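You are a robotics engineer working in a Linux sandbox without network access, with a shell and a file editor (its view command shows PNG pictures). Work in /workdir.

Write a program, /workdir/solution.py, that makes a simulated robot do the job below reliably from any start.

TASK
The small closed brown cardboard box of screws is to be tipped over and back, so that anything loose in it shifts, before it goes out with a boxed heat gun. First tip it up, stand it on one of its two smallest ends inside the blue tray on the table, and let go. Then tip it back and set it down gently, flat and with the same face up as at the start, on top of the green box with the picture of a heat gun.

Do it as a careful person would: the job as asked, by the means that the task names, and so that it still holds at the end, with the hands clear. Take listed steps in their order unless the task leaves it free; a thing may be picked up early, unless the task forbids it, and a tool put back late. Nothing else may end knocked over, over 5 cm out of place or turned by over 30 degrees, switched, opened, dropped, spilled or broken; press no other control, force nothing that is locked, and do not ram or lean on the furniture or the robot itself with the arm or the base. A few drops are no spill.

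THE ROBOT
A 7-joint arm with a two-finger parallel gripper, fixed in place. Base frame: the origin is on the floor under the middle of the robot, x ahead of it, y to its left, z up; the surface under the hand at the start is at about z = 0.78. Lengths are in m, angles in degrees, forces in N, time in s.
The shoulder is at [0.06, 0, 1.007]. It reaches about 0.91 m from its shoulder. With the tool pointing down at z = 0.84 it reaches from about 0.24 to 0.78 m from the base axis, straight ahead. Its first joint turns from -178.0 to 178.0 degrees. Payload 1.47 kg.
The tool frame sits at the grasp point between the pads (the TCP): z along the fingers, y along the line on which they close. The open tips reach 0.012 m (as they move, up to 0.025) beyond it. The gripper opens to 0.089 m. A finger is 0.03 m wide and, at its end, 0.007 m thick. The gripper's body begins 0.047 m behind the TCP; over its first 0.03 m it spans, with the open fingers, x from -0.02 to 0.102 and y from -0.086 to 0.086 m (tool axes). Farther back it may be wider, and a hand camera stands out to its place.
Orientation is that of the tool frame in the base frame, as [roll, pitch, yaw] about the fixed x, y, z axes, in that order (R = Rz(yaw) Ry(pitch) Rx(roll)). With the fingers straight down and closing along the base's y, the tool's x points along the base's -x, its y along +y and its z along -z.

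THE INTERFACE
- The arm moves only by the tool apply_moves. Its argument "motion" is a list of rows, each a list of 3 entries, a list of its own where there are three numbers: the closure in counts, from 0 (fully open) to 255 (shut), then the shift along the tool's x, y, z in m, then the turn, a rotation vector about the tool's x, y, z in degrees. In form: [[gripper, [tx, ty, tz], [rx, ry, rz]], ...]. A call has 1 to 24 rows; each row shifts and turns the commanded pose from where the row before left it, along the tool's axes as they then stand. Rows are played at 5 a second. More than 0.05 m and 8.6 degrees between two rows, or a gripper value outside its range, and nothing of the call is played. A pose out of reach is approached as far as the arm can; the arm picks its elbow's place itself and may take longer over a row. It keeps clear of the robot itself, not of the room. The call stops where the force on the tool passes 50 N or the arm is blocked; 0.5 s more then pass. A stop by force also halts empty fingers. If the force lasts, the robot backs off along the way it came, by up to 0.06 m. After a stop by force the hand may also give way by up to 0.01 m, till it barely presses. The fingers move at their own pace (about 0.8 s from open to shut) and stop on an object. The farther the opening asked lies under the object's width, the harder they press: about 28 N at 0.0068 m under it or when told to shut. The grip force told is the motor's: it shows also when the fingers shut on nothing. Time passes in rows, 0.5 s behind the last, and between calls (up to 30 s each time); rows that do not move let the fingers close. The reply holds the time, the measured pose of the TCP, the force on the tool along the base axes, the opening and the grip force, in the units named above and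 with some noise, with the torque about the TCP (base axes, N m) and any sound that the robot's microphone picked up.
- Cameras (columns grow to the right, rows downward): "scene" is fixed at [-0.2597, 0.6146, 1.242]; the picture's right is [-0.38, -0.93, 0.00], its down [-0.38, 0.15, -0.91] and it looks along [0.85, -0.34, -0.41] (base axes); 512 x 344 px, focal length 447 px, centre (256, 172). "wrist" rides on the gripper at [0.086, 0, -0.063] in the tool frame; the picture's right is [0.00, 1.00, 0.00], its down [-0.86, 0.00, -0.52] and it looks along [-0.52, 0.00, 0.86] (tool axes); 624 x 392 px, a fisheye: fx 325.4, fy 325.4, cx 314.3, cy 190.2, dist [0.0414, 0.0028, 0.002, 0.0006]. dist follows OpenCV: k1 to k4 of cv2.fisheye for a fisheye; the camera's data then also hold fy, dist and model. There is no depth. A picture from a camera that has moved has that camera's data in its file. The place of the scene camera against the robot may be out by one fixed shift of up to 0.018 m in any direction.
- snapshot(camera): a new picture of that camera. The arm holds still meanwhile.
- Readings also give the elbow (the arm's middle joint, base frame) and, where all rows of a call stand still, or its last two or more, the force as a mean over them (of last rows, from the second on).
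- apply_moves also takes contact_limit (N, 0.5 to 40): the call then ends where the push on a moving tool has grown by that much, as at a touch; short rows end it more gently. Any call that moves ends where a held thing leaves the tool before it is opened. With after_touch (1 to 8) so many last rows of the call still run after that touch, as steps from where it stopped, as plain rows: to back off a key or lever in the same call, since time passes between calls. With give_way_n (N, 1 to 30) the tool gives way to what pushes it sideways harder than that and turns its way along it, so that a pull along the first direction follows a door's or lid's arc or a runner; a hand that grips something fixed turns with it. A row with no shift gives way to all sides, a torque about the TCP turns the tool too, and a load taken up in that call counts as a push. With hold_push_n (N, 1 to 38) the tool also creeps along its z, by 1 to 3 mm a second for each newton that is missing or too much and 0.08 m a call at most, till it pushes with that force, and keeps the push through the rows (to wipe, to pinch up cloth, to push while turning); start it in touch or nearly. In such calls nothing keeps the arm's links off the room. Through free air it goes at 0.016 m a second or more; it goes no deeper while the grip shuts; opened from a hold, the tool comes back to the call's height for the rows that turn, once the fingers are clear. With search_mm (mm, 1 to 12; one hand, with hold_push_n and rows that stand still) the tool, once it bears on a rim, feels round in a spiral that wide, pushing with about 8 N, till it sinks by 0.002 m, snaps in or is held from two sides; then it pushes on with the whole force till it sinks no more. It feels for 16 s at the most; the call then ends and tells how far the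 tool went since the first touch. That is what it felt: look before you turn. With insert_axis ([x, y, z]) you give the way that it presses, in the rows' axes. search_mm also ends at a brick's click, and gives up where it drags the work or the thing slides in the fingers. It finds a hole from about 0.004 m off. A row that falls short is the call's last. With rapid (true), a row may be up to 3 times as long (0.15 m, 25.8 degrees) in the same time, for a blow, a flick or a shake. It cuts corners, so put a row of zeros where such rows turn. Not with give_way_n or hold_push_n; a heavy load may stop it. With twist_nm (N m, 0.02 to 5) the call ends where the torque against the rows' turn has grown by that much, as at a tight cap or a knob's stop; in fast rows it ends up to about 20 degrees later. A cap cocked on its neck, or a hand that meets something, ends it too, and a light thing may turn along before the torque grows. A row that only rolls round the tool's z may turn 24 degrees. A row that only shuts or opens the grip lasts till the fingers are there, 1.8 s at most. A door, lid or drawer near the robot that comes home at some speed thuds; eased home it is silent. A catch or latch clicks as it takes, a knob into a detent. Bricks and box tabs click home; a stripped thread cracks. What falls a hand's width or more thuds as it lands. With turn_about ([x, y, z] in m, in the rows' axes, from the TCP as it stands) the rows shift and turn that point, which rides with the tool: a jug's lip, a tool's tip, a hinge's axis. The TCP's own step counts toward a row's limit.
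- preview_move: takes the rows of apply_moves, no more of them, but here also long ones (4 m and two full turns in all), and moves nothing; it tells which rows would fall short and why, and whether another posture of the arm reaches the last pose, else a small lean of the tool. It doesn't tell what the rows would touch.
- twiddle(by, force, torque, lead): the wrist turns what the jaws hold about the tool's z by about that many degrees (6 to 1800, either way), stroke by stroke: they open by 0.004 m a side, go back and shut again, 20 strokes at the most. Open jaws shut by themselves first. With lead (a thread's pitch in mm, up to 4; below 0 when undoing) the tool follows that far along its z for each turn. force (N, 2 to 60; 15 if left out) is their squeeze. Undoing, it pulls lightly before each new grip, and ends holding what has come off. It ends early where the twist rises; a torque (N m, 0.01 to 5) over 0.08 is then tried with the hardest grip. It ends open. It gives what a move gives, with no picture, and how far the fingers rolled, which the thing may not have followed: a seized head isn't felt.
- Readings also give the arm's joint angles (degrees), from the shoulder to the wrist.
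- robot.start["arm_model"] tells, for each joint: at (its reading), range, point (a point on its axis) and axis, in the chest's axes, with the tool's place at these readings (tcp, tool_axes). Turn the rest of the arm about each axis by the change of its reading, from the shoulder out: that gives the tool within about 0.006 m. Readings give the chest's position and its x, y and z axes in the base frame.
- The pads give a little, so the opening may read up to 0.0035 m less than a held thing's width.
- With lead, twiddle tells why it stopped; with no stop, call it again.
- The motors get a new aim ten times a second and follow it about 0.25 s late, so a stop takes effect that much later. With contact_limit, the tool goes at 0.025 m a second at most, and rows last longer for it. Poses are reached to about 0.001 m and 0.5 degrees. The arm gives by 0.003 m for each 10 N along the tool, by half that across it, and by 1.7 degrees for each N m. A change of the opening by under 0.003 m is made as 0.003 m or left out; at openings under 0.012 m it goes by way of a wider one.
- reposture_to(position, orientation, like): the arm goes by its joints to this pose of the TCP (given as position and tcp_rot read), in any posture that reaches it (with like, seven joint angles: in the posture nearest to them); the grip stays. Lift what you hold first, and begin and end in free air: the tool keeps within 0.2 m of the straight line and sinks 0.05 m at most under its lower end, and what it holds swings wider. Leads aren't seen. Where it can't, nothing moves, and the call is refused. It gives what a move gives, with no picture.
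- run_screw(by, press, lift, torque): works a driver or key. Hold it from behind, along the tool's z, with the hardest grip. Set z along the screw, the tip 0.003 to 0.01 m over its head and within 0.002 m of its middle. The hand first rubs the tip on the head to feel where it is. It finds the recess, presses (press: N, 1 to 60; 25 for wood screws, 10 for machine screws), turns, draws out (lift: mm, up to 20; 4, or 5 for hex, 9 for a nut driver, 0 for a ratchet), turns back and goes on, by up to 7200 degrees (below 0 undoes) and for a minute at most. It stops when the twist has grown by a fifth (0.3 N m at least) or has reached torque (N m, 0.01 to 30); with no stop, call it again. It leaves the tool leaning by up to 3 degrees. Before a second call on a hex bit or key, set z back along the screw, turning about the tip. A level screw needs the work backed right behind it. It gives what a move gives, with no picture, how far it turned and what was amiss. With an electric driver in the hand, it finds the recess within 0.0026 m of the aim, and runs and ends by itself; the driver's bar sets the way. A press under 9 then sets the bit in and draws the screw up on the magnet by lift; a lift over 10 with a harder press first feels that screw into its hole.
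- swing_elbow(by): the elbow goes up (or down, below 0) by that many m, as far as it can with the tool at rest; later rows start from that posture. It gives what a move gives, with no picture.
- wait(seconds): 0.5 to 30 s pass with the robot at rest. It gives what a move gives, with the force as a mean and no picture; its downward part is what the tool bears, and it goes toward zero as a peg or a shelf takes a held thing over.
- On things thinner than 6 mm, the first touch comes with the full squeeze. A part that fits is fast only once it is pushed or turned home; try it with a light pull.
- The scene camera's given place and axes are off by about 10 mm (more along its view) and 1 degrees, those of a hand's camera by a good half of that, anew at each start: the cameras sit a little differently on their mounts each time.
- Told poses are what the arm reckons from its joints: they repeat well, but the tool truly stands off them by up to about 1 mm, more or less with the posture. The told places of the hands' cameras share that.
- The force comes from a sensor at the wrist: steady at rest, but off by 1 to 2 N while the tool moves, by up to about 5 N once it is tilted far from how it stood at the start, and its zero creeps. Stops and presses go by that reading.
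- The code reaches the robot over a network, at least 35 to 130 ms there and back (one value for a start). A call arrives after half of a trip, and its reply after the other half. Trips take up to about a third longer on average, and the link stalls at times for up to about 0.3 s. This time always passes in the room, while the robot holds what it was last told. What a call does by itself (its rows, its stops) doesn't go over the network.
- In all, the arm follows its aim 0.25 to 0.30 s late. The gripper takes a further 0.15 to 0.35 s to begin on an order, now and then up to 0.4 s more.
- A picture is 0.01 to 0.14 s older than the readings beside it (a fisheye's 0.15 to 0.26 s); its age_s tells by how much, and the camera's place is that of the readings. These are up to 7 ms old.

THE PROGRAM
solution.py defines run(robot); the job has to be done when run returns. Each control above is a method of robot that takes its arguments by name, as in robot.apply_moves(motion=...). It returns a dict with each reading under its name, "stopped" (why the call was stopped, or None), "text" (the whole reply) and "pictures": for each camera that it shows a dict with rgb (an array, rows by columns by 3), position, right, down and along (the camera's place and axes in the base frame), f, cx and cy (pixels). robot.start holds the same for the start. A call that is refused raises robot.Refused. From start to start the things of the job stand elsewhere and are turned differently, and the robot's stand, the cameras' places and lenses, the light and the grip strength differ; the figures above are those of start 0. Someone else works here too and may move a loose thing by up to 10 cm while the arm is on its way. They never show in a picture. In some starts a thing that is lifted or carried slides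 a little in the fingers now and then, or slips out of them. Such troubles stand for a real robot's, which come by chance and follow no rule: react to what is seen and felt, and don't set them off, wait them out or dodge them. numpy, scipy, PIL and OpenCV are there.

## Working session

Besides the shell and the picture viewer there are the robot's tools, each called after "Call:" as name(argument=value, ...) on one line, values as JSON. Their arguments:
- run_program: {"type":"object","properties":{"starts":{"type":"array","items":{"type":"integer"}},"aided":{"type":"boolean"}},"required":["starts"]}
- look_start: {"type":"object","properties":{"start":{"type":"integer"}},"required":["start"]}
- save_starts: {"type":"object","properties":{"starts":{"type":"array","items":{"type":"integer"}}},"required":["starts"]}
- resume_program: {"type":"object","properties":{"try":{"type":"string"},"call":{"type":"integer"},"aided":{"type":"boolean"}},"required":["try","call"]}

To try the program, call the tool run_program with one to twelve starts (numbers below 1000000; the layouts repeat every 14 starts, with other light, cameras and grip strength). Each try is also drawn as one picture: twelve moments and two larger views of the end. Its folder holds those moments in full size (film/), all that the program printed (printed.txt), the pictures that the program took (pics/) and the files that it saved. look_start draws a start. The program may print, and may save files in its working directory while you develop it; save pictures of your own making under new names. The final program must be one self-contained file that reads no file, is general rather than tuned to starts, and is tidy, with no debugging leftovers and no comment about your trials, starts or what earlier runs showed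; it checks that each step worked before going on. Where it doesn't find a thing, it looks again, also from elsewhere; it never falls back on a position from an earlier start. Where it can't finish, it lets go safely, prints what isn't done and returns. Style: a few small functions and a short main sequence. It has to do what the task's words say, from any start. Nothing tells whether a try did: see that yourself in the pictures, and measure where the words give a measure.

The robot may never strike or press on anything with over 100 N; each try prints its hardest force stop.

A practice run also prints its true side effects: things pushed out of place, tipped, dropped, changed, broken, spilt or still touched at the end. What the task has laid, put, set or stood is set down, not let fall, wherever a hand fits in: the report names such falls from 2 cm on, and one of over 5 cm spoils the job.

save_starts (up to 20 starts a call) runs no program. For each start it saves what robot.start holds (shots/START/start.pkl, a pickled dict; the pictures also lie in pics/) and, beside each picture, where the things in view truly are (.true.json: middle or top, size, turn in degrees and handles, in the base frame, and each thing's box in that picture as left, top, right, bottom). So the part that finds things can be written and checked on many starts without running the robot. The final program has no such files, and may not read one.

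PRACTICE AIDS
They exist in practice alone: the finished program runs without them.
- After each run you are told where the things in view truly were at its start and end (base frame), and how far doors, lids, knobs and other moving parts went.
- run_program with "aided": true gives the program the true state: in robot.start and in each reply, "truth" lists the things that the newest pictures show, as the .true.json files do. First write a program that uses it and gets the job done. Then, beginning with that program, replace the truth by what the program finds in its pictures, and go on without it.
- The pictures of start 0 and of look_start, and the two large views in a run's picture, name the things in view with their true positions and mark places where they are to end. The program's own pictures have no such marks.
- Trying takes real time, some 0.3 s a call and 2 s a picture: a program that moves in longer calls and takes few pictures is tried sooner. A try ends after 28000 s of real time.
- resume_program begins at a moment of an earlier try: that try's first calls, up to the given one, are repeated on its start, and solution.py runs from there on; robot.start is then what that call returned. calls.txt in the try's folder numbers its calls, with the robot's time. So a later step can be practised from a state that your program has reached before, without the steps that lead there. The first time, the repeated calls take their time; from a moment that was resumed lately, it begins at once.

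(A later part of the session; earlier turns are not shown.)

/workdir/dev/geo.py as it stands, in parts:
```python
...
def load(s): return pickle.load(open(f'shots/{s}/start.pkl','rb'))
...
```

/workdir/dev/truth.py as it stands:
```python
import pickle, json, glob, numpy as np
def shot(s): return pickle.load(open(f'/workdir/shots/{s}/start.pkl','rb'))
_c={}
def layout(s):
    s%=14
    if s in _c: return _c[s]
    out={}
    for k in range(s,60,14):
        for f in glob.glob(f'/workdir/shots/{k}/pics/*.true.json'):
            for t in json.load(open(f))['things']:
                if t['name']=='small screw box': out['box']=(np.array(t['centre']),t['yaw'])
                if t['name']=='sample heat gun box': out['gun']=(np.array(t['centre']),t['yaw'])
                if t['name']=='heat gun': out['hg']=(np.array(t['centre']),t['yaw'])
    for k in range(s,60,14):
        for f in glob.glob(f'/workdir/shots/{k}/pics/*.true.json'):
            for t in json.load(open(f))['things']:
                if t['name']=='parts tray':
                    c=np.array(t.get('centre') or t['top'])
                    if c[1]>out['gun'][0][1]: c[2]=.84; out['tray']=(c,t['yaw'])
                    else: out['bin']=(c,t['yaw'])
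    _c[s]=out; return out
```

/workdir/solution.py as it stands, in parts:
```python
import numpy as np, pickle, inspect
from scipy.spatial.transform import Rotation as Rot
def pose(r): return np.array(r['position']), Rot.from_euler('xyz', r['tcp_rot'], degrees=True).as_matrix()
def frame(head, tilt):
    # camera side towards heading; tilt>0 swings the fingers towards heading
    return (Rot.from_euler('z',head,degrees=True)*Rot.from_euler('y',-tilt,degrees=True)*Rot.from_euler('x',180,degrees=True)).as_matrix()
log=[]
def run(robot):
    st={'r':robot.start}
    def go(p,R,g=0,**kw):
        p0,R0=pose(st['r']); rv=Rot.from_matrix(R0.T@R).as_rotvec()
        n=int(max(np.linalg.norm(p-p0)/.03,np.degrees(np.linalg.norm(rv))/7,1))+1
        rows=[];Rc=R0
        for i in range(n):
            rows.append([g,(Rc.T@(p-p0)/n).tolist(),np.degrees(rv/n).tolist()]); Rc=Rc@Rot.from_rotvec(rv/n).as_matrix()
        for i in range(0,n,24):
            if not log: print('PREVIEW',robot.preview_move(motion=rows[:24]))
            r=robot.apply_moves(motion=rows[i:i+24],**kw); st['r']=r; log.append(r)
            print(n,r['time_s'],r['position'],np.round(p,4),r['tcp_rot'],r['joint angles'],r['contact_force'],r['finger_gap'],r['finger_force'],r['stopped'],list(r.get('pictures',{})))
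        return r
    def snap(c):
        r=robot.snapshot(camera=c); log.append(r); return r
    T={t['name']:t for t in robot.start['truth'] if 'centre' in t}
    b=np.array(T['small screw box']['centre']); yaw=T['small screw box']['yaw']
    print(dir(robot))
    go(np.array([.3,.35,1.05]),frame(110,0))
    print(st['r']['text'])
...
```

View /workdir/dev/v.png

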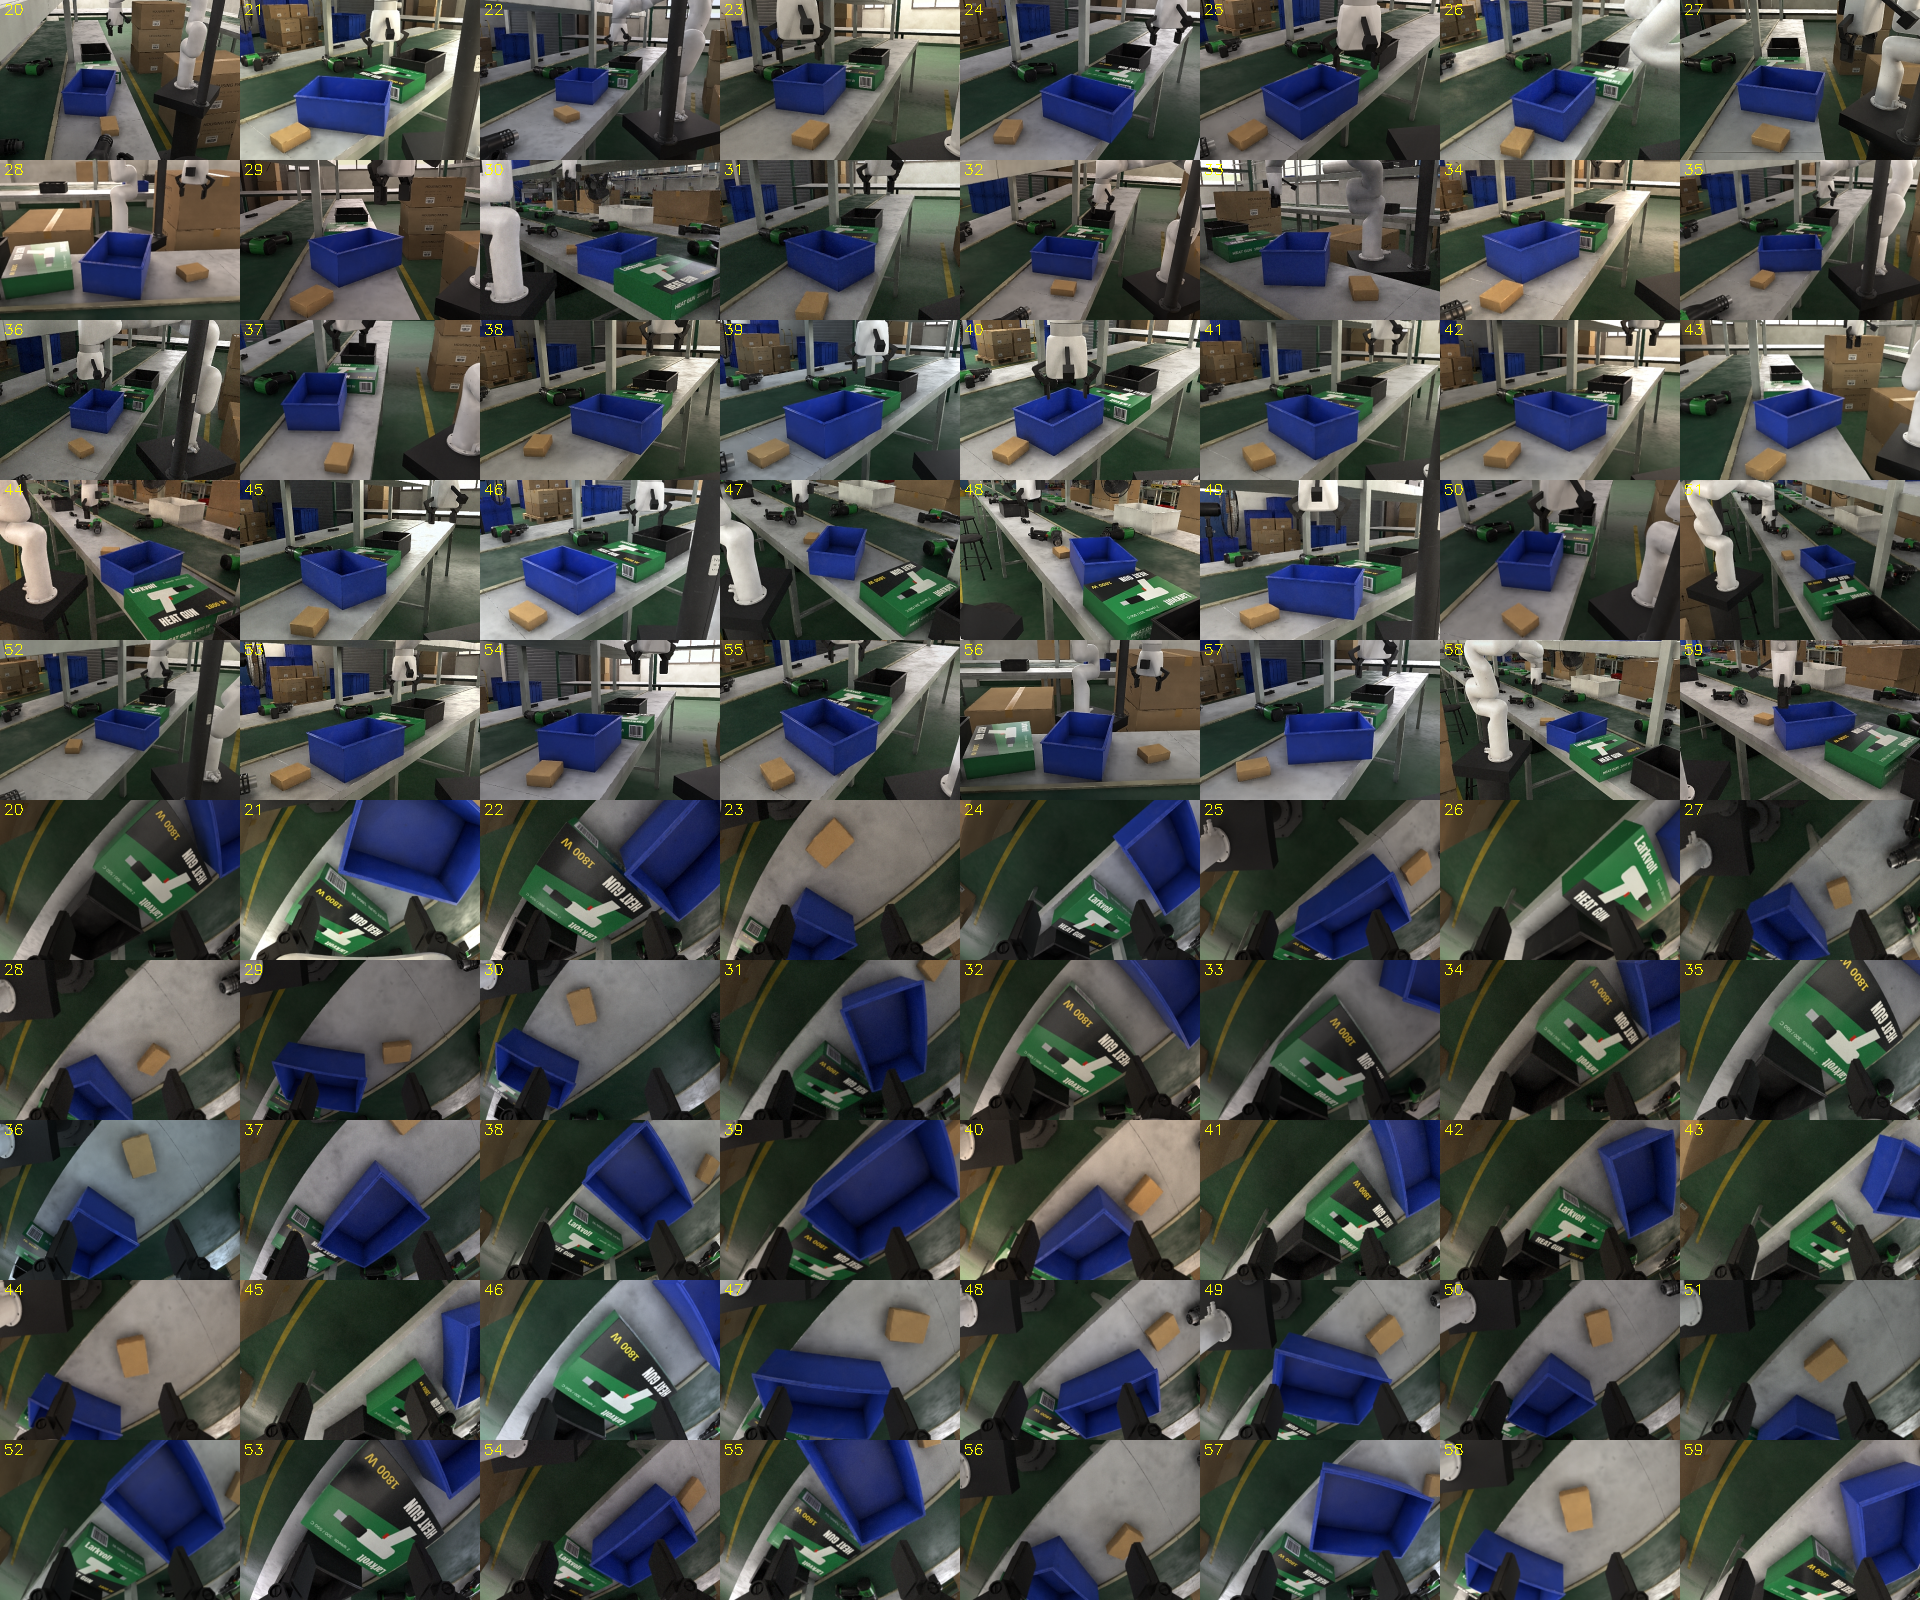

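```bash
cd /workdir; python3 - <<'E'
import sys; sys.path.insert(0,'dev')
from truth import *
L=[{k:v[0][:2].tolist() for k,v in layout(s).items() if k in('box','gun','tray')} for s in range(14)]
open('solution.py','w').write('L='+repr(L)+'''
import numpy as np, pickle
from scipy.spatial.transform import Rotation as Rot
def pose(r): return np.array(r['position']), Rot.from_euler('xyz', r['tcp_rot'], degrees=True).as_matrix()
def frame(h,t): return Rot.from_euler('xyz',[180,-t,h],degrees=True).as_matrix()
def run(robot):
    log=[robot.start]; st={'r':robot.start,'w':np.r_[robot.start['position'],180,0]}
    def go(w):
        w=np.array(w,float); d=w-st['w']; n=int(max(np.linalg.norm(d[:3])/.035,np.hypot(*d[3:])/7.5))+1
        W=[st['w']+d*(i+1)/n for i in range(n)]; st['w']=w
        for i in range(0,n,24):
            p,R=pose(st['r']); rows=[]
            for v in W[i:i+24]:
                R2=frame(*v[3:]); rows.append([0,(R.T@(v[:3]-p)).tolist(),Rot.from_matrix(R.T@R2).as_rotvec(degrees=True).tolist()]); p,R=v[:3],R2
            r=robot.apply_moves(motion=rows); st['r']=r; r['aim']=W[i:i+24]; log.append(r)
            print(n,r['time_s'],r['position'],np.round(v,3),r['tcp_rot'],r['joint angles'],r['stopped'])
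    def look(P,dh,z=1.08,back=.08,tilt=31):
        az=np.degrees(np.arctan2(P[1],P[0]-.06)); h=az+dh
        go([P[0]-back*np.cos(np.radians(h)),P[1]-back*np.sin(np.radians(h)),z,h,tilt])
        log.append(robot.snapshot(camera='wrist'))
    b=[t for t in robot.start['truth'] if t['name']=='small screw box'][0]['centre']
    g=[t for t in robot.start['truth'] if t['name']=='sample heat gun box'][0]['centre']
    l=min(L,key=lambda l:np.hypot(*(np.array(l['box'])-b[:2]))+np.hypot(*(np.array(l['gun'])-g[:2])))
    look(l['tray'],90); look(l['tray'],0); look(l['gun'],0); look(l['box'],0); look(l['box'],0,z=.96,back=.06)
    pickle.dump(log,open('log.pkl','wb'))
''')
E
```

```text
(no output)
```

Call:
run_program(starts=[36,40,20,21,29,30,31,32,33,37,38,39], aided=true)

```text
start 36: the program ran to its end; ended at 16 s after 10 calls; force stops 0; side effects: none; picture: runs/006_start36/film.png
truly, at the start (base frame, m): small screw box middle [0.144, 0.499, 0.797], turned -71.0 degrees; parts tray top [0.416, 0.327, 0.784], turned -39.0 degrees; sample heat gun box middle [0.562, 0.067, 0.82], turned -135.0 degrees; parts tray middle [0.416, 0.327, 0.84], turned -39.0 degrees
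truly, at the end (base frame, m): small screw box middle [0.144, 0.499, 0.797], turned -71.0 degrees; parts tray top [0.416, 0.327, 0.784], turned -39.0 degrees; sample heat gun box middle [0.562, 0.067, 0.82], turned -135.0 degrees; parts tray middle [0.416, 0.327, 0.84], turned -39.0 degrees
11 2.8 [0.4705, 0.2679, 1.0803] [  0.47    0.268   1.08  132.569  31.   ] [179.9, -31.3, 132.7] [43.7, 11.0, -28.2, 89.1, 32.9, 96.0, -118.2] None
13 6.2 [0.3567, 0.2726, 1.0791] [ 0.357  0.273  1.08  42.569 31.   ] [179.5, -31.1, 42.8] [30.8, -38.9, 9.9, 143.9, 10.2, 43.7, -7.8] None
8 8.6 [0.4831, 0.0563, 1.0806] [ 0.483  0.056  1.08   7.602 31.   ] [-179.7, -31.0, 7.6] [7.9, -33.0, -0.4, 140.4, 0.2, 41.6, -0.4] None
15 13.1 [0.1323, 0.4218, 1.0783] [ 0.131  0.42   1.08  80.445 31.   ] [-179.9, -30.6, 80.1] [53.5, -35.3, 22.3, 139.4, 21.8, 44.5, -16.3] None
4 15.4 [0.1337, 0.4407, 0.96] [ 0.134  0.44   0.96  80.445 31.   ] [179.9, -31.1, 80.6] [55.3, -22.7, 27.4, 150.9, 26.0, 19.8, -19.1] None

start 40: the program ran to its end; ended at 14 s after 10 calls; force stops 0; side effects: none; picture: runs/006_start40/film.png
truly, at the start (base frame, m): small screw box middle [0.239, 0.615, 0.797], turned 57.0 degrees; parts tray top [0.392, 0.443, 0.784], turned -44.0 degrees; sample heat gun box middle [0.578, 0.177, 0.82], turned 44.0 degrees; parts tray middle [0.392, 0.443, 0.84], turned -44.0 degrees
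truly, at the end (base frame, m): small screw box middle [0.239, 0.615, 0.797], turned 57.0 degrees; parts tray top [0.392, 0.443, 0.784], turned -44.0 degrees; sample heat gun box middle [0.578, 0.177, 0.82], turned 44.0 degrees; parts tray middle [0.392, 0.443, 0.84], turned -44.0 degrees; heat gun middle [-0.046, 0.861, 0.816], turned -65.0 degrees
9 2.4 [0.4559, 0.3952, 1.0816] [  0.456   0.395   1.08  143.151  31.   ] [179.9, -30.9, 143.2] [46.3, 25.8, -20.7, 68.5, 36.9, 100.5, -114.2] None
12 5.5 [0.3448, 0.3783, 1.0779] [ 0.344  0.379  1.08  53.151 31.   ] [-179.7, -31.2, 52.8] [46.2, -23.4, 6.0, 133.7, 4.6, 38.5, -3.3] None
8 8.6 [0.5028, 0.1527, 1.0824] [ 0.502  0.151  1.08  18.865 31.   ] [179.7, -30.9, 19.3] [26.9, -24.4, -6.8, 133.5, -5.4, 39.9, 3.9] None
14 12.9 [0.2171, 0.5377, 1.0798] [ 0.217  0.538  1.08  73.772 31.   ] [179.8, -31.1, 73.6] [55.4, -6.5, 17.6, 117.5, 3.0, 37.6, -1.9] None
4 14.4 [0.2221, 0.5575, 0.9598] [ 0.222  0.557  0.96  73.772 31.   ] [-179.6, -31.0, 73.8] [55.2, 5.1, 18.5, 125.5, -2.9, 18.7, 1.9] None

start 20: the program ran to its end; ended at 14 s after 10 calls; force stops 0; side effects: none; picture: runs/006_start20/film.png
truly, at the start (base frame, m): small screw box middle [0.126, 0.694, 0.797], turned -135.0 degrees; parts tray top [0.352, 0.547, 0.784], turned -61.0 degrees; sample heat gun box middle [0.529, 0.306, 0.82], turned -135.0 degrees; parts tray middle [0.741, 0.093, 0.84], turned -43.0 degrees; parts tray middle [0.352, 0.547, 0.84], turned -61.0 degrees
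truly, at the end (base frame, m): small screw box middle [0.126, 0.694, 0.797], turned -135.0 degrees; parts tray top [0.352, 0.547, 0.784], turned -61.0 degrees; sample heat gun box middle [0.529, 0.306, 0.82], turned -135.0 degrees; parts tray middle [0.352, 0.547, 0.84], turned -61.0 degrees; heat gun middle [-0.047, 0.861, 0.816], turned -65.0 degrees; heat gun switch middle [-0.052, 0.893, 0.816], slid to 0.0 (shut 0.0, open 0.016)
truly, parts that move: heat gun switch slides from 0 (shut) to 16 (open) mm: 0 at the start, 0 to 0 on the way, 0 at the end
9 3.1 [0.424, 0.5094, 1.0786] [  0.423   0.509   1.08  151.906  31.   ] [-179.9, -30.7, 151.9] [40.8, 52.6, 5.8, 24.2, 26.4, 110.9, -99.2] None
13 6.6 [0.314, 0.476, 1.0815] [ 0.314  0.476  1.08  61.906 31.   ] [-179.6, -31.2, 61.5] [57.4, -10.3, 4.3, 121.5, 1.6, 37.6, -0.9] None
8 8.9 [0.462, 0.2631, 1.0808] [ 0.462  0.262  1.08  33.123 31.   ] [-179.8, -30.9, 33.3] [43.1, -22.0, -8.9, 131.8, -5.5, 39.2, 3.9] None
15 12.6 [0.119, 0.6153, 1.0779] [ 0.118  0.614  1.08  84.567 31.   ] [179.6, -30.5, 84.6] [68.4, 5.4, 16.8, 104.5, -3.1, 39.9, 2.1] None
4 14.2 [0.1194, 0.634, 0.96] [ 0.12   0.634  0.96  84.567 31.   ] [-179.8, -31.2, 84.4] [69.4, 15.1, 15.8, 112.6, -9.2, 21.8, 6.7] None

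start 21: the program ran to its end; ended at 13 s after 10 calls; force stops 0; side effects: none; picture: runs/006_start21/film.png
truly, at the start (base frame, m): small screw box middle [0.088, 0.591, 0.797], turned -135.0 degrees; parts tray top [0.228, 0.414, 0.784], turned -107.0 degrees; sample heat gun box middle [0.491, 0.202, 0.82], turned -135.0 degrees; parts tray middle [0.228, 0.414, 0.84], turned -107.0 degrees
truly, at the end (base frame, m): small screw box middle [0.088, 0.591, 0.797], turned -135.0 degrees; sample heat gun box middle [0.491, 0.202, 0.82], turned -135.0 degrees; parts tray middle [0.228, 0.414, 0.84], turned -107.0 degrees; heat gun middle [-0.153, 0.826, 0.816], turned -65.0 degrees; heat gun switch middle [-0.158, 0.858, 0.816], slid to 0.0 (shut 0.0, open 0.016)
truly, parts that move: heat gun switch slides from 0 (shut) to 16 (open) mm: 0 at the start, 0 to 0 on the way, 0 at the end
6 1.9 [0.3021, 0.3843, 1.0804] [  0.302   0.384   1.08  157.913  31.   ] [179.8, -30.9, 158.0] [50.1, 3.0, -7.5, 97.7, 28.1, 93.2, -117.3] None
13 5.4 [0.1981, 0.339, 1.0799] [ 0.198  0.34   1.08  67.913 31.   ] [180.0, -31.2, 67.7] [36.0, -51.6, 23.5, 147.1, 30.5, 53.4, -23.8] None
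8 7.9 [0.4192, 0.1683, 1.08] [ 0.419  0.168  1.08  25.111 31.   ] [179.7, -30.5, 25.7] [7.4, -40.7, 14.4, 143.8, 15.9, 46.2, -12.7] None
14 11.4 [0.0854, 0.5137, 1.0806] [8.4000e-02 5.1100e-01 1.0800e+00 8.7288e+01 3.1000e+01] [179.8, -31.0, 87.4] [36.2, -22.0, 45.4, 124.9, 26.2, 41.7, -18.8] None
4 13.0 [0.0852, 0.5308, 0.9598] [8.5000e-02 5.3100e-01 9.6000e-01 8.7288e+01 3.1000e+01] [179.8, -31.1, 87.4] [29.8, -7.2, 58.2, 135.4, 16.0, 17.9, -11.8] None

start 29: the program ran to its end; ended at 14 s after 10 calls; force stops 0; side effects: none; picture: runs/006_start29/film.png
truly, at the start (base frame, m): small screw box middle [0.378, 0.542, 0.797], turned 6.0 degrees; sample heat gun box middle [0.75, 0.014, 0.82], turned -135.0 degrees; parts tray middle [0.47, 0.264, 0.84], turned -99.0 degrees
truly, at the end (base frame, m): small screw box middle [0.378, 0.542, 0.797], turned 6.0 degrees; parts tray top [0.47, 0.264, 0.784], turned -99.0 degrees; sample heat gun box middle [0.75, 0.014, 0.82], turned -135.0 degrees; parts tray middle [0.47, 0.264, 0.84], turned -99.0 degrees
11 2.8 [0.5144, 0.1961, 1.0803] [  0.513   0.197   1.08  122.778  31.   ] [179.8, -31.1, 123.0] [35.0, 12.2, -29.7, 87.8, 33.5, 96.5, -118.4] None
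13 6.0 [0.4024, 0.221, 1.0793] [ 0.403  0.221  1.08  32.778 31.   ] [-180.0, -31.0, 32.6] [22.6, -37.6, 8.6, 143.1, 9.0, 43.4, -6.6] None
10 8.8 [0.6705, 0.0127, 1.0809] [6.700e-01 1.200e-02 1.080e+00 1.162e+00 3.100e+01] [179.9, -30.9, 1.2] [4.5, 3.4, -3.4, 106.3, 0.2, 39.4, -0.1] None
17 12.8 [0.3361, 0.4736, 1.0791] [ 0.338  0.473  1.08  59.599 31.   ] [179.7, -30.6, 59.8] [32.7, -9.2, 25.7, 119.4, 6.3, 38.3, -4.3] None
4 14.2 [0.3475, 0.4901, 0.9592] [ 0.348  0.49   0.96  59.599 31.   ] [-179.9, -31.2, 59.6] [32.3, 3.0, 27.3, 128.4, -3.2, 17.8, 2.3] None

start 30: the program ran to its end; ended at 17 s after 10 calls; force stops 0; side effects: none; picture: runs/006_start30/film.png
truly, at the start (base frame, m): small screw box middle [0.211, 0.414, 0.797], turned -77.0 degrees; sample heat gun box middle [0.605, -0.01, 0.82], turned 43.0 degrees
truly, at the end (base frame, m): small screw box middle [0.211, 0.414, 0.797], turned -77.0 degrees; sample heat gun box middle [0.605, -0.01, 0.82], turned 43.0 degrees; parts tray middle [0.442, 0.203, 0.84], turned 60.0 degrees
13 4.1 [0.4791, 0.132, 1.08] [  0.48    0.132   1.08  117.987  31.   ] [179.7, -30.8, 118.2] [39.5, 0.2, -37.4, 100.9, 27.7, 93.0, -118.0] None
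13 7.5 [0.3721, 0.1662, 1.0804] [ 0.371  0.165  1.08  27.987 31.   ] [-179.8, -30.9, 27.6] [15.0, -50.4, 9.7, 149.4, 12.9, 50.2, -9.9] None
7 9.7 [0.5255, -0.0082, 1.0804] [ 5.250e-01 -9.000e-03  1.080e+00 -1.051e+00  3.100e+01] [180.0, -30.8, -0.6] [-5.0, -24.8, 3.5, 134.2, 2.9, 39.7, -2.5] None
14 14.1 [0.1854, 0.3398, 1.0783] [ 0.184  0.339  1.08  69.961 31.   ] [179.7, -31.2, 70.0] [43.0, -51.3, 20.1, 148.3, 26.2, 51.7, -20.7] None
4 16.5 [0.1895, 0.3579, 0.9607] [ 0.19   0.358  0.96  69.961 31.   ] [179.9, -30.6, 69.9] [46.9, -39.6, 26.6, 161.0, 33.9, 27.8, -23.7] None

start 31: the program ran to its end; ended at 15 s after 10 calls; force stops 0; side effects: none; picture: runs/006_start31/film.png
truly, at the start (base frame, m): small screw box middle [0.246, 0.533, 0.797], turned 57.0 degrees; parts tray top [0.481, 0.39, 0.784], turned 22.0 degrees; sample heat gun box middle [0.695, 0.2, 0.82], turned -135.0 degrees; parts tray middle [0.481, 0.39, 0.84], turned 22.0 degrees
truly, at the end (base frame, m): small screw box middle [0.246, 0.533, 0.797], turned 57.0 degrees; parts tray top [0.481, 0.39, 0.784], turned 22.0 degrees; sample heat gun box middle [0.695, 0.2, 0.82], turned -135.0 degrees; parts tray middle [0.481, 0.39, 0.84], turned 22.0 degrees
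8 2.4 [0.5352, 0.331, 1.0794] [  0.535   0.331   1.08  132.811  31.   ] [-179.8, -31.2, 132.7] [31.0, 30.6, -14.3, 61.1, 35.9, 101.7, -111.4] None
13 5.9 [0.4224, 0.3358, 1.08] [ 0.422  0.336  1.08  42.811 31.   ] [179.9, -31.3, 43.0] [39.0, -19.2, 3.5, 130.0, 2.0, 37.9, -1.7] None
8 8.3 [0.6187, 0.176, 1.0813] [ 0.619  0.176  1.08  17.482 31.   ] [180.0, -30.9, 17.3] [25.1, -1.4, -7.5, 111.8, -0.4, 38.6, 0.4] None
14 12.7 [0.2197, 0.4564, 1.0771] [ 0.22   0.457  1.08  70.763 31.   ] [179.7, -30.9, 70.9] [53.8, -21.9, 15.3, 131.8, 9.6, 38.7, -7.1] None
4 15.1 [0.2251, 0.4763, 0.9612] [ 0.226  0.476  0.96  70.763 31.   ] [-179.8, -31.1, 70.7] [52.9, -9.6, 18.5, 141.0, 8.8, 17.2, -6.4] None

start 32: the program ran to its end; ended at 14 s after 10 calls; force stops 0; side effects: none; picture: runs/006_start32/film.png
truly, at the start (base frame, m): small screw box middle [0.133, 0.561, 0.797], turned -37.0 degrees; parts tray top [0.327, 0.463, 0.784], turned -129.0 degrees; sample heat gun box middle [0.549, 0.215, 0.82], turned -135.0 degrees; parts tray middle [0.327, 0.463, 0.84], turned -129.0 degrees
truly, at the end (base frame, m): small screw box middle [0.133, 0.561, 0.797], turned -37.0 degrees; parts tray top [0.327, 0.463, 0.784], turned -129.0 degrees; sample heat gun box middle [0.549, 0.215, 0.82], turned -135.0 degrees; parts tray middle [0.327, 0.463, 0.84], turned -129.0 degrees; heat gun middle [-0.082, 0.826, 0.816], turned -65.0 degrees; heat gun switch middle [-0.087, 0.858, 0.816], slid to 0.0 (shut 0.0, open 0.016)
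truly, parts that move: heat gun switch slides from 0 (shut) to 16 (open) mm: 0 at the start, 0 to 0 on the way, 0 at the end
7 2.0 [0.3964, 0.4227, 1.0807] [  0.396   0.423   1.08  150.029  31.   ] [-179.8, -30.8, 150.1] [49.2, 20.9, -14.3, 74.9, 33.0, 98.0, -114.1] None
13 5.3 [0.287, 0.3942, 1.079] [ 0.287  0.394  1.08  60.029 31.   ] [-179.6, -31.4, 59.6] [46.3, -27.8, 12.0, 136.6, 10.3, 39.6, -7.3] None
9 7.8 [0.4759, 0.1827, 1.0813] [ 0.476  0.183  1.08  23.734 31.   ] [-179.9, -30.9, 23.6] [23.4, -27.1, 0.3, 136.0, 0.3, 40.3, -0.1] None
14 12.1 [0.123, 0.4812, 1.0783] [ 0.123  0.482  1.08  82.586 31.   ] [179.7, -30.5, 82.8] [58.4, -22.2, 21.5, 130.8, 13.7, 39.9, -10.2] None
4 13.6 [0.1253, 0.5023, 0.9598] [ 0.125  0.502  0.96  82.586 31.   ] [-179.9, -31.2, 82.6] [57.0, -9.5, 26.3, 140.6, 11.8, 17.0, -8.7] None

start 33: the program crashed; ended at 2 s after 3 calls; force stops 0; side effects: none; picture: runs/006_start33/film.png
truly, at the start (base frame, m): small screw box middle [0.207, 0.47, 0.797], turned 178.0 degrees; parts tray top [0.395, 0.26, 0.784], turned -97.0 degrees; sample heat gun box middle [0.675, -0.009, 0.82], turned -140.0 degrees; parts tray middle [0.395, 0.26, 0.84], turned -97.0 degrees; parts tray middle [0.892, -0.199, 0.84], turned -43.0 degrees
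truly, at the end (base frame, m): small screw box middle [0.207, 0.47, 0.797], turned 178.0 degrees; parts tray top [0.395, 0.26, 0.784], turned -97.0 degrees; sample heat gun box middle [0.675, -0.009, 0.82], turned -140.0 degrees; parts tray middle [0.395, 0.26, 0.84], turned -97.0 degrees
9 2.0 [0.4685, 0.1271, 1.0597] [  0.444   0.197   1.08  127.816  31.   ] [-179.6, -21.9, 142.7] [-124.7, -83.9, 46.5, 89.3, 79.4, 155.1, 175.4] None
Traceback (most recent call last):
  File "solution.py", line 24, in run
    look(l['tray'],90); look(l['tray'],0); look(l['gun'],0); look(l['box'],0); look(l['box'],0,z=.96,back=.06)
                        ~~~~^^^^^^^^^^^^^
  File "solution.py", line 19, in look
    go([P[0]-back*np.cos(np.radians(h)),P[1]-back*np.sin(np.radians(h)),z,h,tilt])
    ~~^^^^^^^^^^^^^^^^^^^^^^^^^^^^^^^^^^^^^^^^^^^^^^^^^^^^^^^^^^^^^^^^^^^^^^^^^^^^
  File "solution.py", line 15, in go
    r=robot.apply_moves(motion=rows); st['r']=r; r['aim']=W[i:i+24]; log.append(r)
Refused: row 1 steps farther than a row can; nothing moved

start 37: the program ran to its end; ended at 16 s after 10 calls; force stops 0; side effects: none; picture: runs/006_start37/film.png
truly, at the start (base frame, m): small screw box middle [0.228, 0.438, 0.797], turned -137.0 degrees; parts tray top [0.543, 0.34, 0.784], turned -39.0 degrees; sample heat gun box middle [0.692, 0.072, 0.82], turned -135.0 degrees; parts tray middle [0.543, 0.34, 0.84], turned -39.0 degrees
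truly, at the end (base frame, m): small screw box middle [0.228, 0.438, 0.797], turned -137.0 degrees; parts tray top [0.543, 0.34, 0.784], turned -39.0 degrees; sample heat gun box middle [0.692, 0.072, 0.82], turned -135.0 degrees; parts tray middle [0.543, 0.34, 0.84], turned -39.0 degrees
9 3.2 [0.5889, 0.2744, 1.0799] [  0.589   0.275   1.08  125.143  31.   ] [-179.9, -31.1, 125.1] [19.5, 35.2, -8.3, 53.3, 34.1, 102.8, -108.4] None
13 6.5 [0.4777, 0.2945, 1.0795] [ 0.478  0.294  1.08  35.143 31.   ] [180.0, -31.2, 35.1] [30.9, -15.8, 3.9, 127.0, 1.9, 37.6, -1.3] None
8 8.9 [0.612, 0.0628, 1.0813] [ 0.613  0.063  1.08   6.499 31.   ] [179.6, -31.0, 6.8] [15.3, -7.2, -8.4, 118.1, -2.3, 38.0, 1.4] None
15 13.5 [0.2013, 0.3629, 1.0806] [ 0.199  0.363  1.08  69.015 31.   ] [-179.7, -31.1, 68.7] [52.5, -42.4, 12.9, 145.1, 15.5, 46.2, -12.1] None
4 15.8 [0.2061, 0.3824, 0.9609] [ 0.207  0.382  0.96  69.015 31.   ] [-179.8, -31.1, 68.8] [54.8, -30.3, 16.4, 157.8, 19.9, 21.3, -14.1] None

start 38: the program ran to its end; ended at 15 s after 10 calls; force stops 0; side effects: none; picture: runs/006_start38/film.png
truly, at the start (base frame, m): small screw box middle [0.38, 0.548, 0.797], turned 73.0 degrees; parts tray top [0.433, 0.248, 0.784], turned -136.0 degrees; sample heat gun box middle [0.693, 0.035, 0.82], turned 48.0 degrees; parts tray middle [0.433, 0.248, 0.84], turned -136.0 degrees
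truly, at the end (base frame, m): small screw box middle [0.38, 0.548, 0.797], turned 73.0 degrees; sample heat gun box middle [0.693, 0.035, 0.82], turned 48.0 degrees; parts tray middle [0.433, 0.248, 0.84], turned -136.0 degrees
9 2.5 [0.4784, 0.1809, 1.0802] [  0.477   0.181   1.08  123.619  31.   ] [180.0, -31.0, 123.4] [57.7, 5.4, -52.0, 96.9, 31.4, 95.1, -119.5] None
13 5.9 [0.3653, 0.2033, 1.0798] [ 0.366  0.204  1.08  33.619 31.   ] [179.8, -31.0, 33.8] [27.8, -46.7, 4.6, 148.3, 5.6, 47.3, -4.5] None
9 9.1 [0.6128, 0.0321, 1.0797] [ 0.613  0.031  1.08   3.165 31.   ] [-179.8, -31.1, 3.3] [10.1, -7.5, -6.5, 118.8, -1.1, 37.6, 0.7] None
16 13.8 [0.3421, 0.4793, 1.0806] [ 0.34   0.479  1.08  59.718 31.   ] [179.8, -30.9, 59.5] [37.2, -7.5, 21.4, 118.0, 4.4, 38.2, -2.9] None
4 15.2 [0.3488, 0.4962, 0.9594] [ 0.35   0.496  0.96  59.718 31.   ] [-179.6, -30.8, 59.7] [37.3, 4.1, 22.5, 126.7, -3.0, 18.8, 2.1] None

start 39: the program ran to its end; ended at 13 s after 10 calls; force stops 0; side effects: none; picture: runs/006_start39/film.png
truly, at the start (base frame, m): small screw box middle [0.125, 0.695, 0.797], turned -135.0 degrees; parts tray top [0.265, 0.477, 0.784], turned -51.0 degrees; sample heat gun box middle [0.528, 0.306, 0.82], turned -135.0 degrees; parts tray middle [0.265, 0.477, 0.84], turned -51.0 degrees
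truly, at the end (base frame, m): small screw box middle [0.125, 0.695, 0.797], turned -135.0 degrees; sample heat gun box middle [0.528, 0.306, 0.82], turned -135.0 degrees; parts tray middle [0.265, 0.477, 0.84], turned -51.0 degrees; heat gun middle [-0.047, 0.861, 0.816], turned -65.0 degrees; heat gun switch middle [-0.052, 0.893, 0.816], slid to 0.0 (shut 0.0, open 0.016)
truly, parts that move: heat gun switch slides from 0 (shut) to 16 (open) mm: 0 at the start, 0 to 0 on the way, 0 at the end
6 2.0 [0.3389, 0.4455, 1.0798] [  0.338   0.445   1.08  156.743  31.   ] [179.8, -31.0, 156.8] [53.8, 17.0, -11.4, 80.2, 31.5, 96.0, -114.5] None
13 5.4 [0.2334, 0.4031, 1.0798] [ 0.233  0.404  1.08  66.743 31.   ] [179.8, -31.0, 66.9] [48.0, -31.7, 16.0, 138.4, 14.4, 41.8, -10.9] None
8 7.8 [0.461, 0.2622, 1.0799] [ 0.461  0.262  1.08  33.179 31.   ] [-179.9, -30.9, 32.9] [26.1, -22.1, 6.3, 132.1, 4.2, 39.0, -2.8] None
15 11.7 [0.1154, 0.6144, 1.08] [ 0.118  0.615  1.08  84.657 31.   ] [-179.8, -31.1, 84.7] [49.7, 5.7, 36.5, 105.1, -5.5, 39.3, 3.7] None
4 13.3 [0.1199, 0.635, 0.9599] [ 0.119  0.635  0.96  84.657 31.   ] [179.6, -30.7, 84.9] [54.7, 17.4, 31.4, 111.3, -20.3, 23.9, 14.1] None
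```

```bash
cd /workdir; python3 - <<'E'
import sys; sys.path.insert(0,'dev')
from truth import *
Q=[]
for s in range(60):
    d=shot(s); q=d['joint angles']; Q.append(q)
    if abs(q[2])>25 or abs(q[4])>25 or q[0]<0: print(s,d['position'],d['tcp_rot'],q,d['elbow'])
Q=np.array(Q); ok=(abs(Q[:,2])<=25)&(Q[:,0]>0)
print(Q[ok].min(0),Q[ok].max(0))
print({tuple(np.round(np.array(shot(s)['tcp_rot'])%360,0)) for s in range(60)})
print(min(shot(s)['position'][2] for s in range(60)), max(shot(s)['position'][2] for s in range(60)))
print({str(shot(s)['arm_model']['range']) for s in range(60)}, {shot(s)['finger_gap'] for s in range(60)})
print({(shot(s)['pictures']['wrist']['f'],shot(s)['pictures']['wrist']['cx']) for s in range(60)})
E
```

```text
5 [0.3776, 0.1037, 1.0683] [180.0, 0.0, 180.0] [69.0, -37.7, -36.3, 125.8, -21.3, 86.4, -139.8] [0.0369, -0.1471, 1.2649]
14 [0.4128, 0.2089, 1.0529] [-179.6, 0.0, -179.5] [65.9, -15.8, -30.7, 116.6, -8.5, 77.4, -142.3] [0.07, -0.044, 1.3009]
15 [0.3862, 0.0656, 1.0654] [180.0, 0.0, -180.0] [77.0, -46.3, -43.8, 125.5, -30.0, 91.3, -137.3] [0.054, -0.1889, 1.2369]
17 [0.3668, 0.1365, 1.0862] [-180.0, 0.0, -180.0] [68.1, -34.1, -31.6, 122.7, -17.1, 87.4, -138.1] [0.0381, -0.1279, 1.2749]
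22 [0.4511, 0.1046, 1.0223] [179.9, 0.1, 179.9] [57.0, -18.3, -37.0, 122.4, -11.3, 72.6, -155.1] [0.058, -0.061, 1.2981]
24 [0.3911, -0.0217, 1.0892] [-180.0, 0.0, 179.9] [80.8, -59.1, -46.3, 119.5, -39.9, 105.2, -139.8] [0.0599, -0.2361, 1.1891]
26 [0.4631, -0.0001, 1.0201] [179.9, 0.0, -179.9] [80.8, 67.4, -120.3, 117.8, 55.2, 103.5, 132.5] [0.146, 0.2501, 1.144]
33 [0.5314, -0.0475, 1.013] [-180.0, 0.0, -180.0] [-108.0, -45.7, 76.8, 106.9, 44.3, 87.3, 140.8] [0.1711, 0.1761, 1.2199]
35 [0.4516, 0.1013, 1.0216] [-180.0, 0.1, -179.9] [56.7, -18.4, -37.1, 122.6, -11.5, 72.5, -155.5] [0.058, -0.061, 1.2982]
38 [0.3419, 0.1144, 1.1182] [-179.9, -0.1, -179.9] [65.8, -38.9, -27.8, 120.7, -17.1, 94.6, -137.9] [0.0221, -0.1452, 1.2638]
41 [0.385, 0.0723, 1.094] [180.0, -0.1, 179.8] [79.7, -45.2, -42.7, 120.3, -28.8, 95.6, -136.1] [0.0629, -0.1841, 1.241]
42 [0.386, 0.0632, 1.1162] [-179.8, 0.2, -179.9] [79.3, -44.4, -41.7, 116.4, -28.4, 98.7, -137.9] [0.0611, -0.1811, 1.244]
43 [0.4294, -0.1128, 1.093] [-180.0, 0.0, -180.0] [-36.2, -18.5, 15.8, 114.2, 5.0, 83.6, 158.2] [0.032, 0.038, 1.3009]
45 [0.4086, 0.0005, 1.0444] [-180.0, 0.0, 179.9] [75.0, -50.7, -50.3, 125.8, -36.6, 91.8, -143.6] [0.046, -0.2092, 1.218]
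46 [0.4122, 0.167, 1.0275] [-180.0, -0.1, 180.0] [71.1, -22.9, -38.9, 124.0, -14.7, 74.7, -141.6] [0.067, -0.083, 1.293]
52 [0.3756, 0.1122, 1.0782] [-179.9, -0.1, 179.9] [69.3, -36.6, -35.2, 123.9, -20.2, 87.6, -139.3] [0.0392, -0.1419, 1.268]
57 [0.3846, 0.1318, 1.0823] [180.0, 0.0, 180.0] [72.4, -33.2, -36.7, 121.1, -19.2, 86.9, -138.5] [0.0518, -0.129, 1.275]
59 [0.3856, 0.1541, 1.0133] [-180.0, 0.1, -180.0] [71.0, -30.0, -37.6, 131.0, -18.6, 74.3, -137.5] [0.054, -0.1149, 1.2821]
[  33.8  -28.6  -18.9   88.    -4.2   69.1 -152.7] [102.4  10.2   3.3 134.8   0.6  87.2 -75.8]
{(np.float64(180.0), np.float64(360.0), np.float64(180.0)), (np.float64(180.0), np.float64(0.0), np.float64(180.0))}
1.0082 1.1182
{'[[-175.0, 175.0], [-116.0, 118.0], [-175.0, 175.0], [-3.0, 181.0], [-175.0, 175.0], [-95.0, 178.0], [-175.0, 175.0]]'} {0.0887, 0.0888, 0.089, 0.0889}
{(325.4, 314.3)}
```

View /workdir/runs/006_start33/film.png

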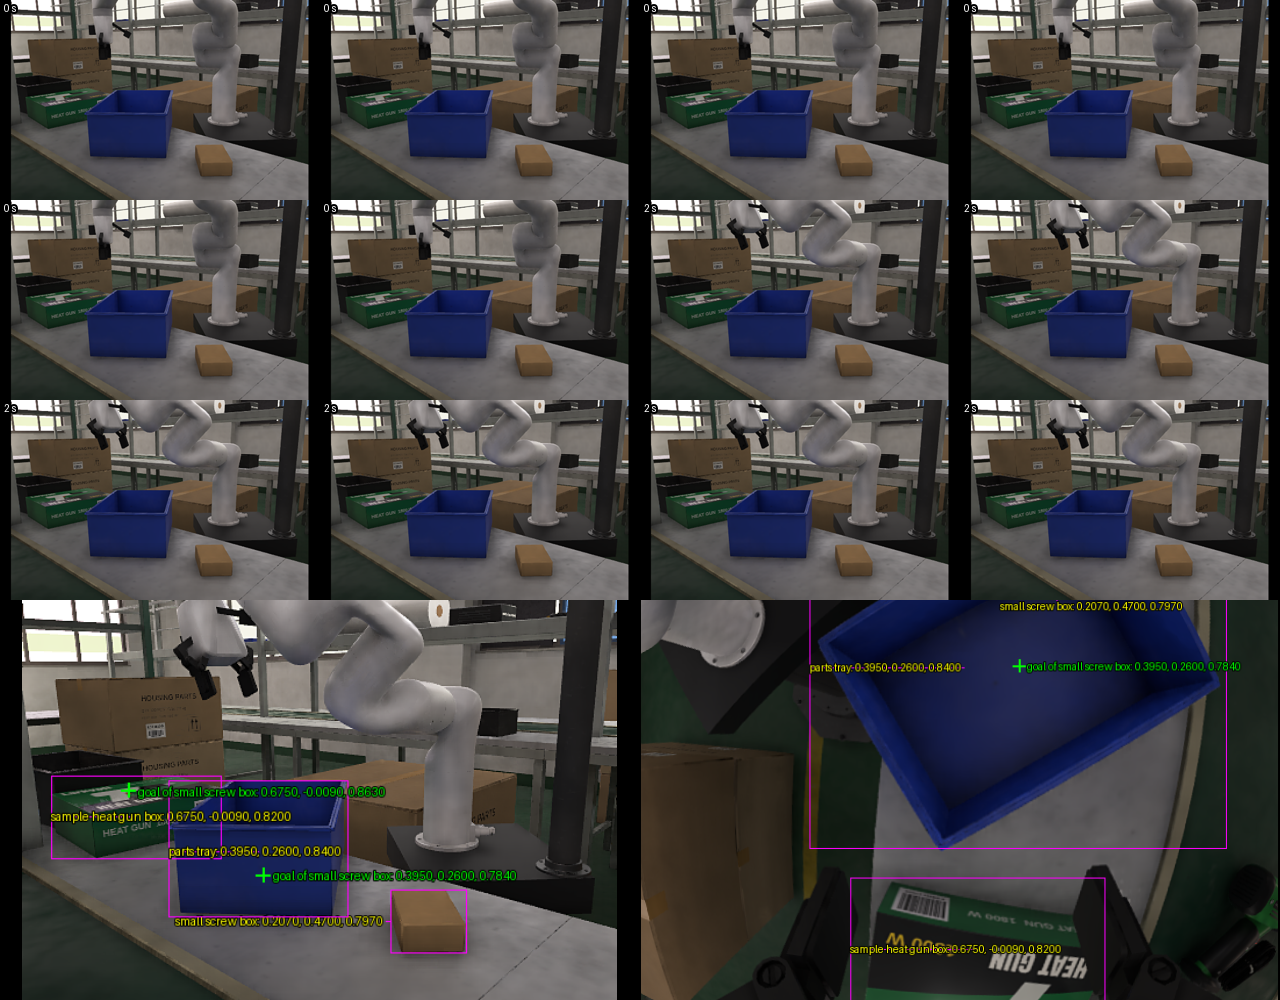

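```bash
cd /workdir; cat > dev/kin.py <<'E'
import numpy as np, pickle, glob, time
from scipy.spatial.transform import Rotation as Rot
def frame(h,t): return Rot.from_euler('xyz',[180,-t,h],degrees=True).as_matrix()
class Arm:
    def __init__(s,start):
        m=start['arm_model']; c=np.array(start['chest position'])
        s.at=np.array(m['at']); s.pt=np.array(m['point'])+c; s.ax=np.array(m['axis']); s.ax/=np.linalg.norm(s.ax,axis=1)[:,None]
        s.tcp=np.array(m['tcp'])+c; s.R=np.array(m['tool_axes']).T; s.rng=np.array(m['range'])
    def fk(s,q):
        Rs=Rot.from_rotvec(s.ax*(q-s.at)[:,None],degrees=True).as_matrix()
        R=np.eye(3); t=np.zeros(3); P=np.empty((7,3)); A=np.empty((7,3))
        for i in range(7):
            P[i]=R@s.pt[i]+t; A[i]=R@s.ax[i]; R=R@Rs[i]; t=P[i]-R@s.pt[i]
        return R@s.tcp+t,R@s.R,P,A
    def ik(s,q,p,R,W,pull,mode,it=3):
        for k in range(it):
            p0,R0,P,A=s.fk(q)
            J=np.vstack([np.cross(A,p0-P).T,A.T*.3]); e=np.r_[p-p0,.3*Rot.from_matrix(R@R0.T).as_rotvec()]
            Ji=(W[:,None]*J.T)@np.linalg.inv((J*W)@J.T+1e-5*np.eye(6))
            mid=s.rng.mean(1); half=np.ptp(s.rng,axis=1)/2
            g={0:-np.radians(q-mid),1:-np.radians(q)*np.array([0,0,1,0,0,0,0]),2:-((q-mid)/half)**3,3:np.cross(A,P[3]-P)[:,2]*(np.arange(7)<3)*10}[mode]*pull*(k==0)
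            q=q+np.degrees(Ji@e+g-Ji@(J@g))
        return q
if __name__=='__main__':
    logs=[pickle.load(open(f,'rb')) for f in glob.glob('/workdir/runs/006*/log.pkl')]
    for mode,pull in [(0,0),(0,.01),(0,.03),(1,.02),(1,.05),(1,.1),(2,.03),(3,.02),(3,.05)]:
      for W in (np.ones(7),):
        E=[];F=[]
        for log in logs:
            a=Arm(log[0]); q=np.array(log[0]['joint angles'])
            for r in log[1:]:
                if 'aim' not in r: continue
                for w in r['aim']: q=a.ik(q,w[:3],frame(*w[3:]),W,pull,mode)
                E.append(q-r['joint angles']); q=np.array(r['joint angles']); F.append(a.fk(q)[0]-r['position'])
        print(mode,pull,np.sqrt(np.mean(np.square(E),0)).round(1),np.abs(E).max(0).round(0))
    print(np.abs(F).max(0))
E
python3 dev/kin.py
```

```text
0 0 [1.9 0.3 1.9 0.5 0.9 0.4 0.6] [11.  2. 10.  3.  3.  1.  2.]
0 0.01 [1.6 0.3 1.5 0.6 0.9 0.4 0.7] [6. 2. 5. 3. 2. 1. 2.]
0 0.03 [4.1 0.5 4.2 0.6 2.3 0.7 1.6] [ 9.  2. 10.  4.  5.  2.  4.]
1 0.02 [1.7 0.3 1.7 0.5 0.9 0.4 0.6] [9. 2. 9. 3. 3. 1. 2.]
1 0.05 [2.4 0.4 2.3 0.5 1.3 0.5 1. ] [7. 2. 7. 3. 4. 1. 3.]
1 0.1 [4.2 0.6 4.1 0.6 2.3 0.6 1.8] [11.  2. 12.  3.  7.  2.  5.]
2 0.03 [1.8 0.3 1.8 0.5 0.8 0.4 0.6] [10.  2. 10.  3.  3.  1.  2.]
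3 0.02 [1.9 0.3 1.9 0.5 0.9 0.4 0.6] [11.  2. 10.  3.  3.  1.  2.]
3 0.05 [2.3 0.4 2.2 0.5 1.3 0.5 1. ] [10.  2. 10.  3.  5.  1.  4.]
[0.00113552 0.00074028 0.00095273]
```

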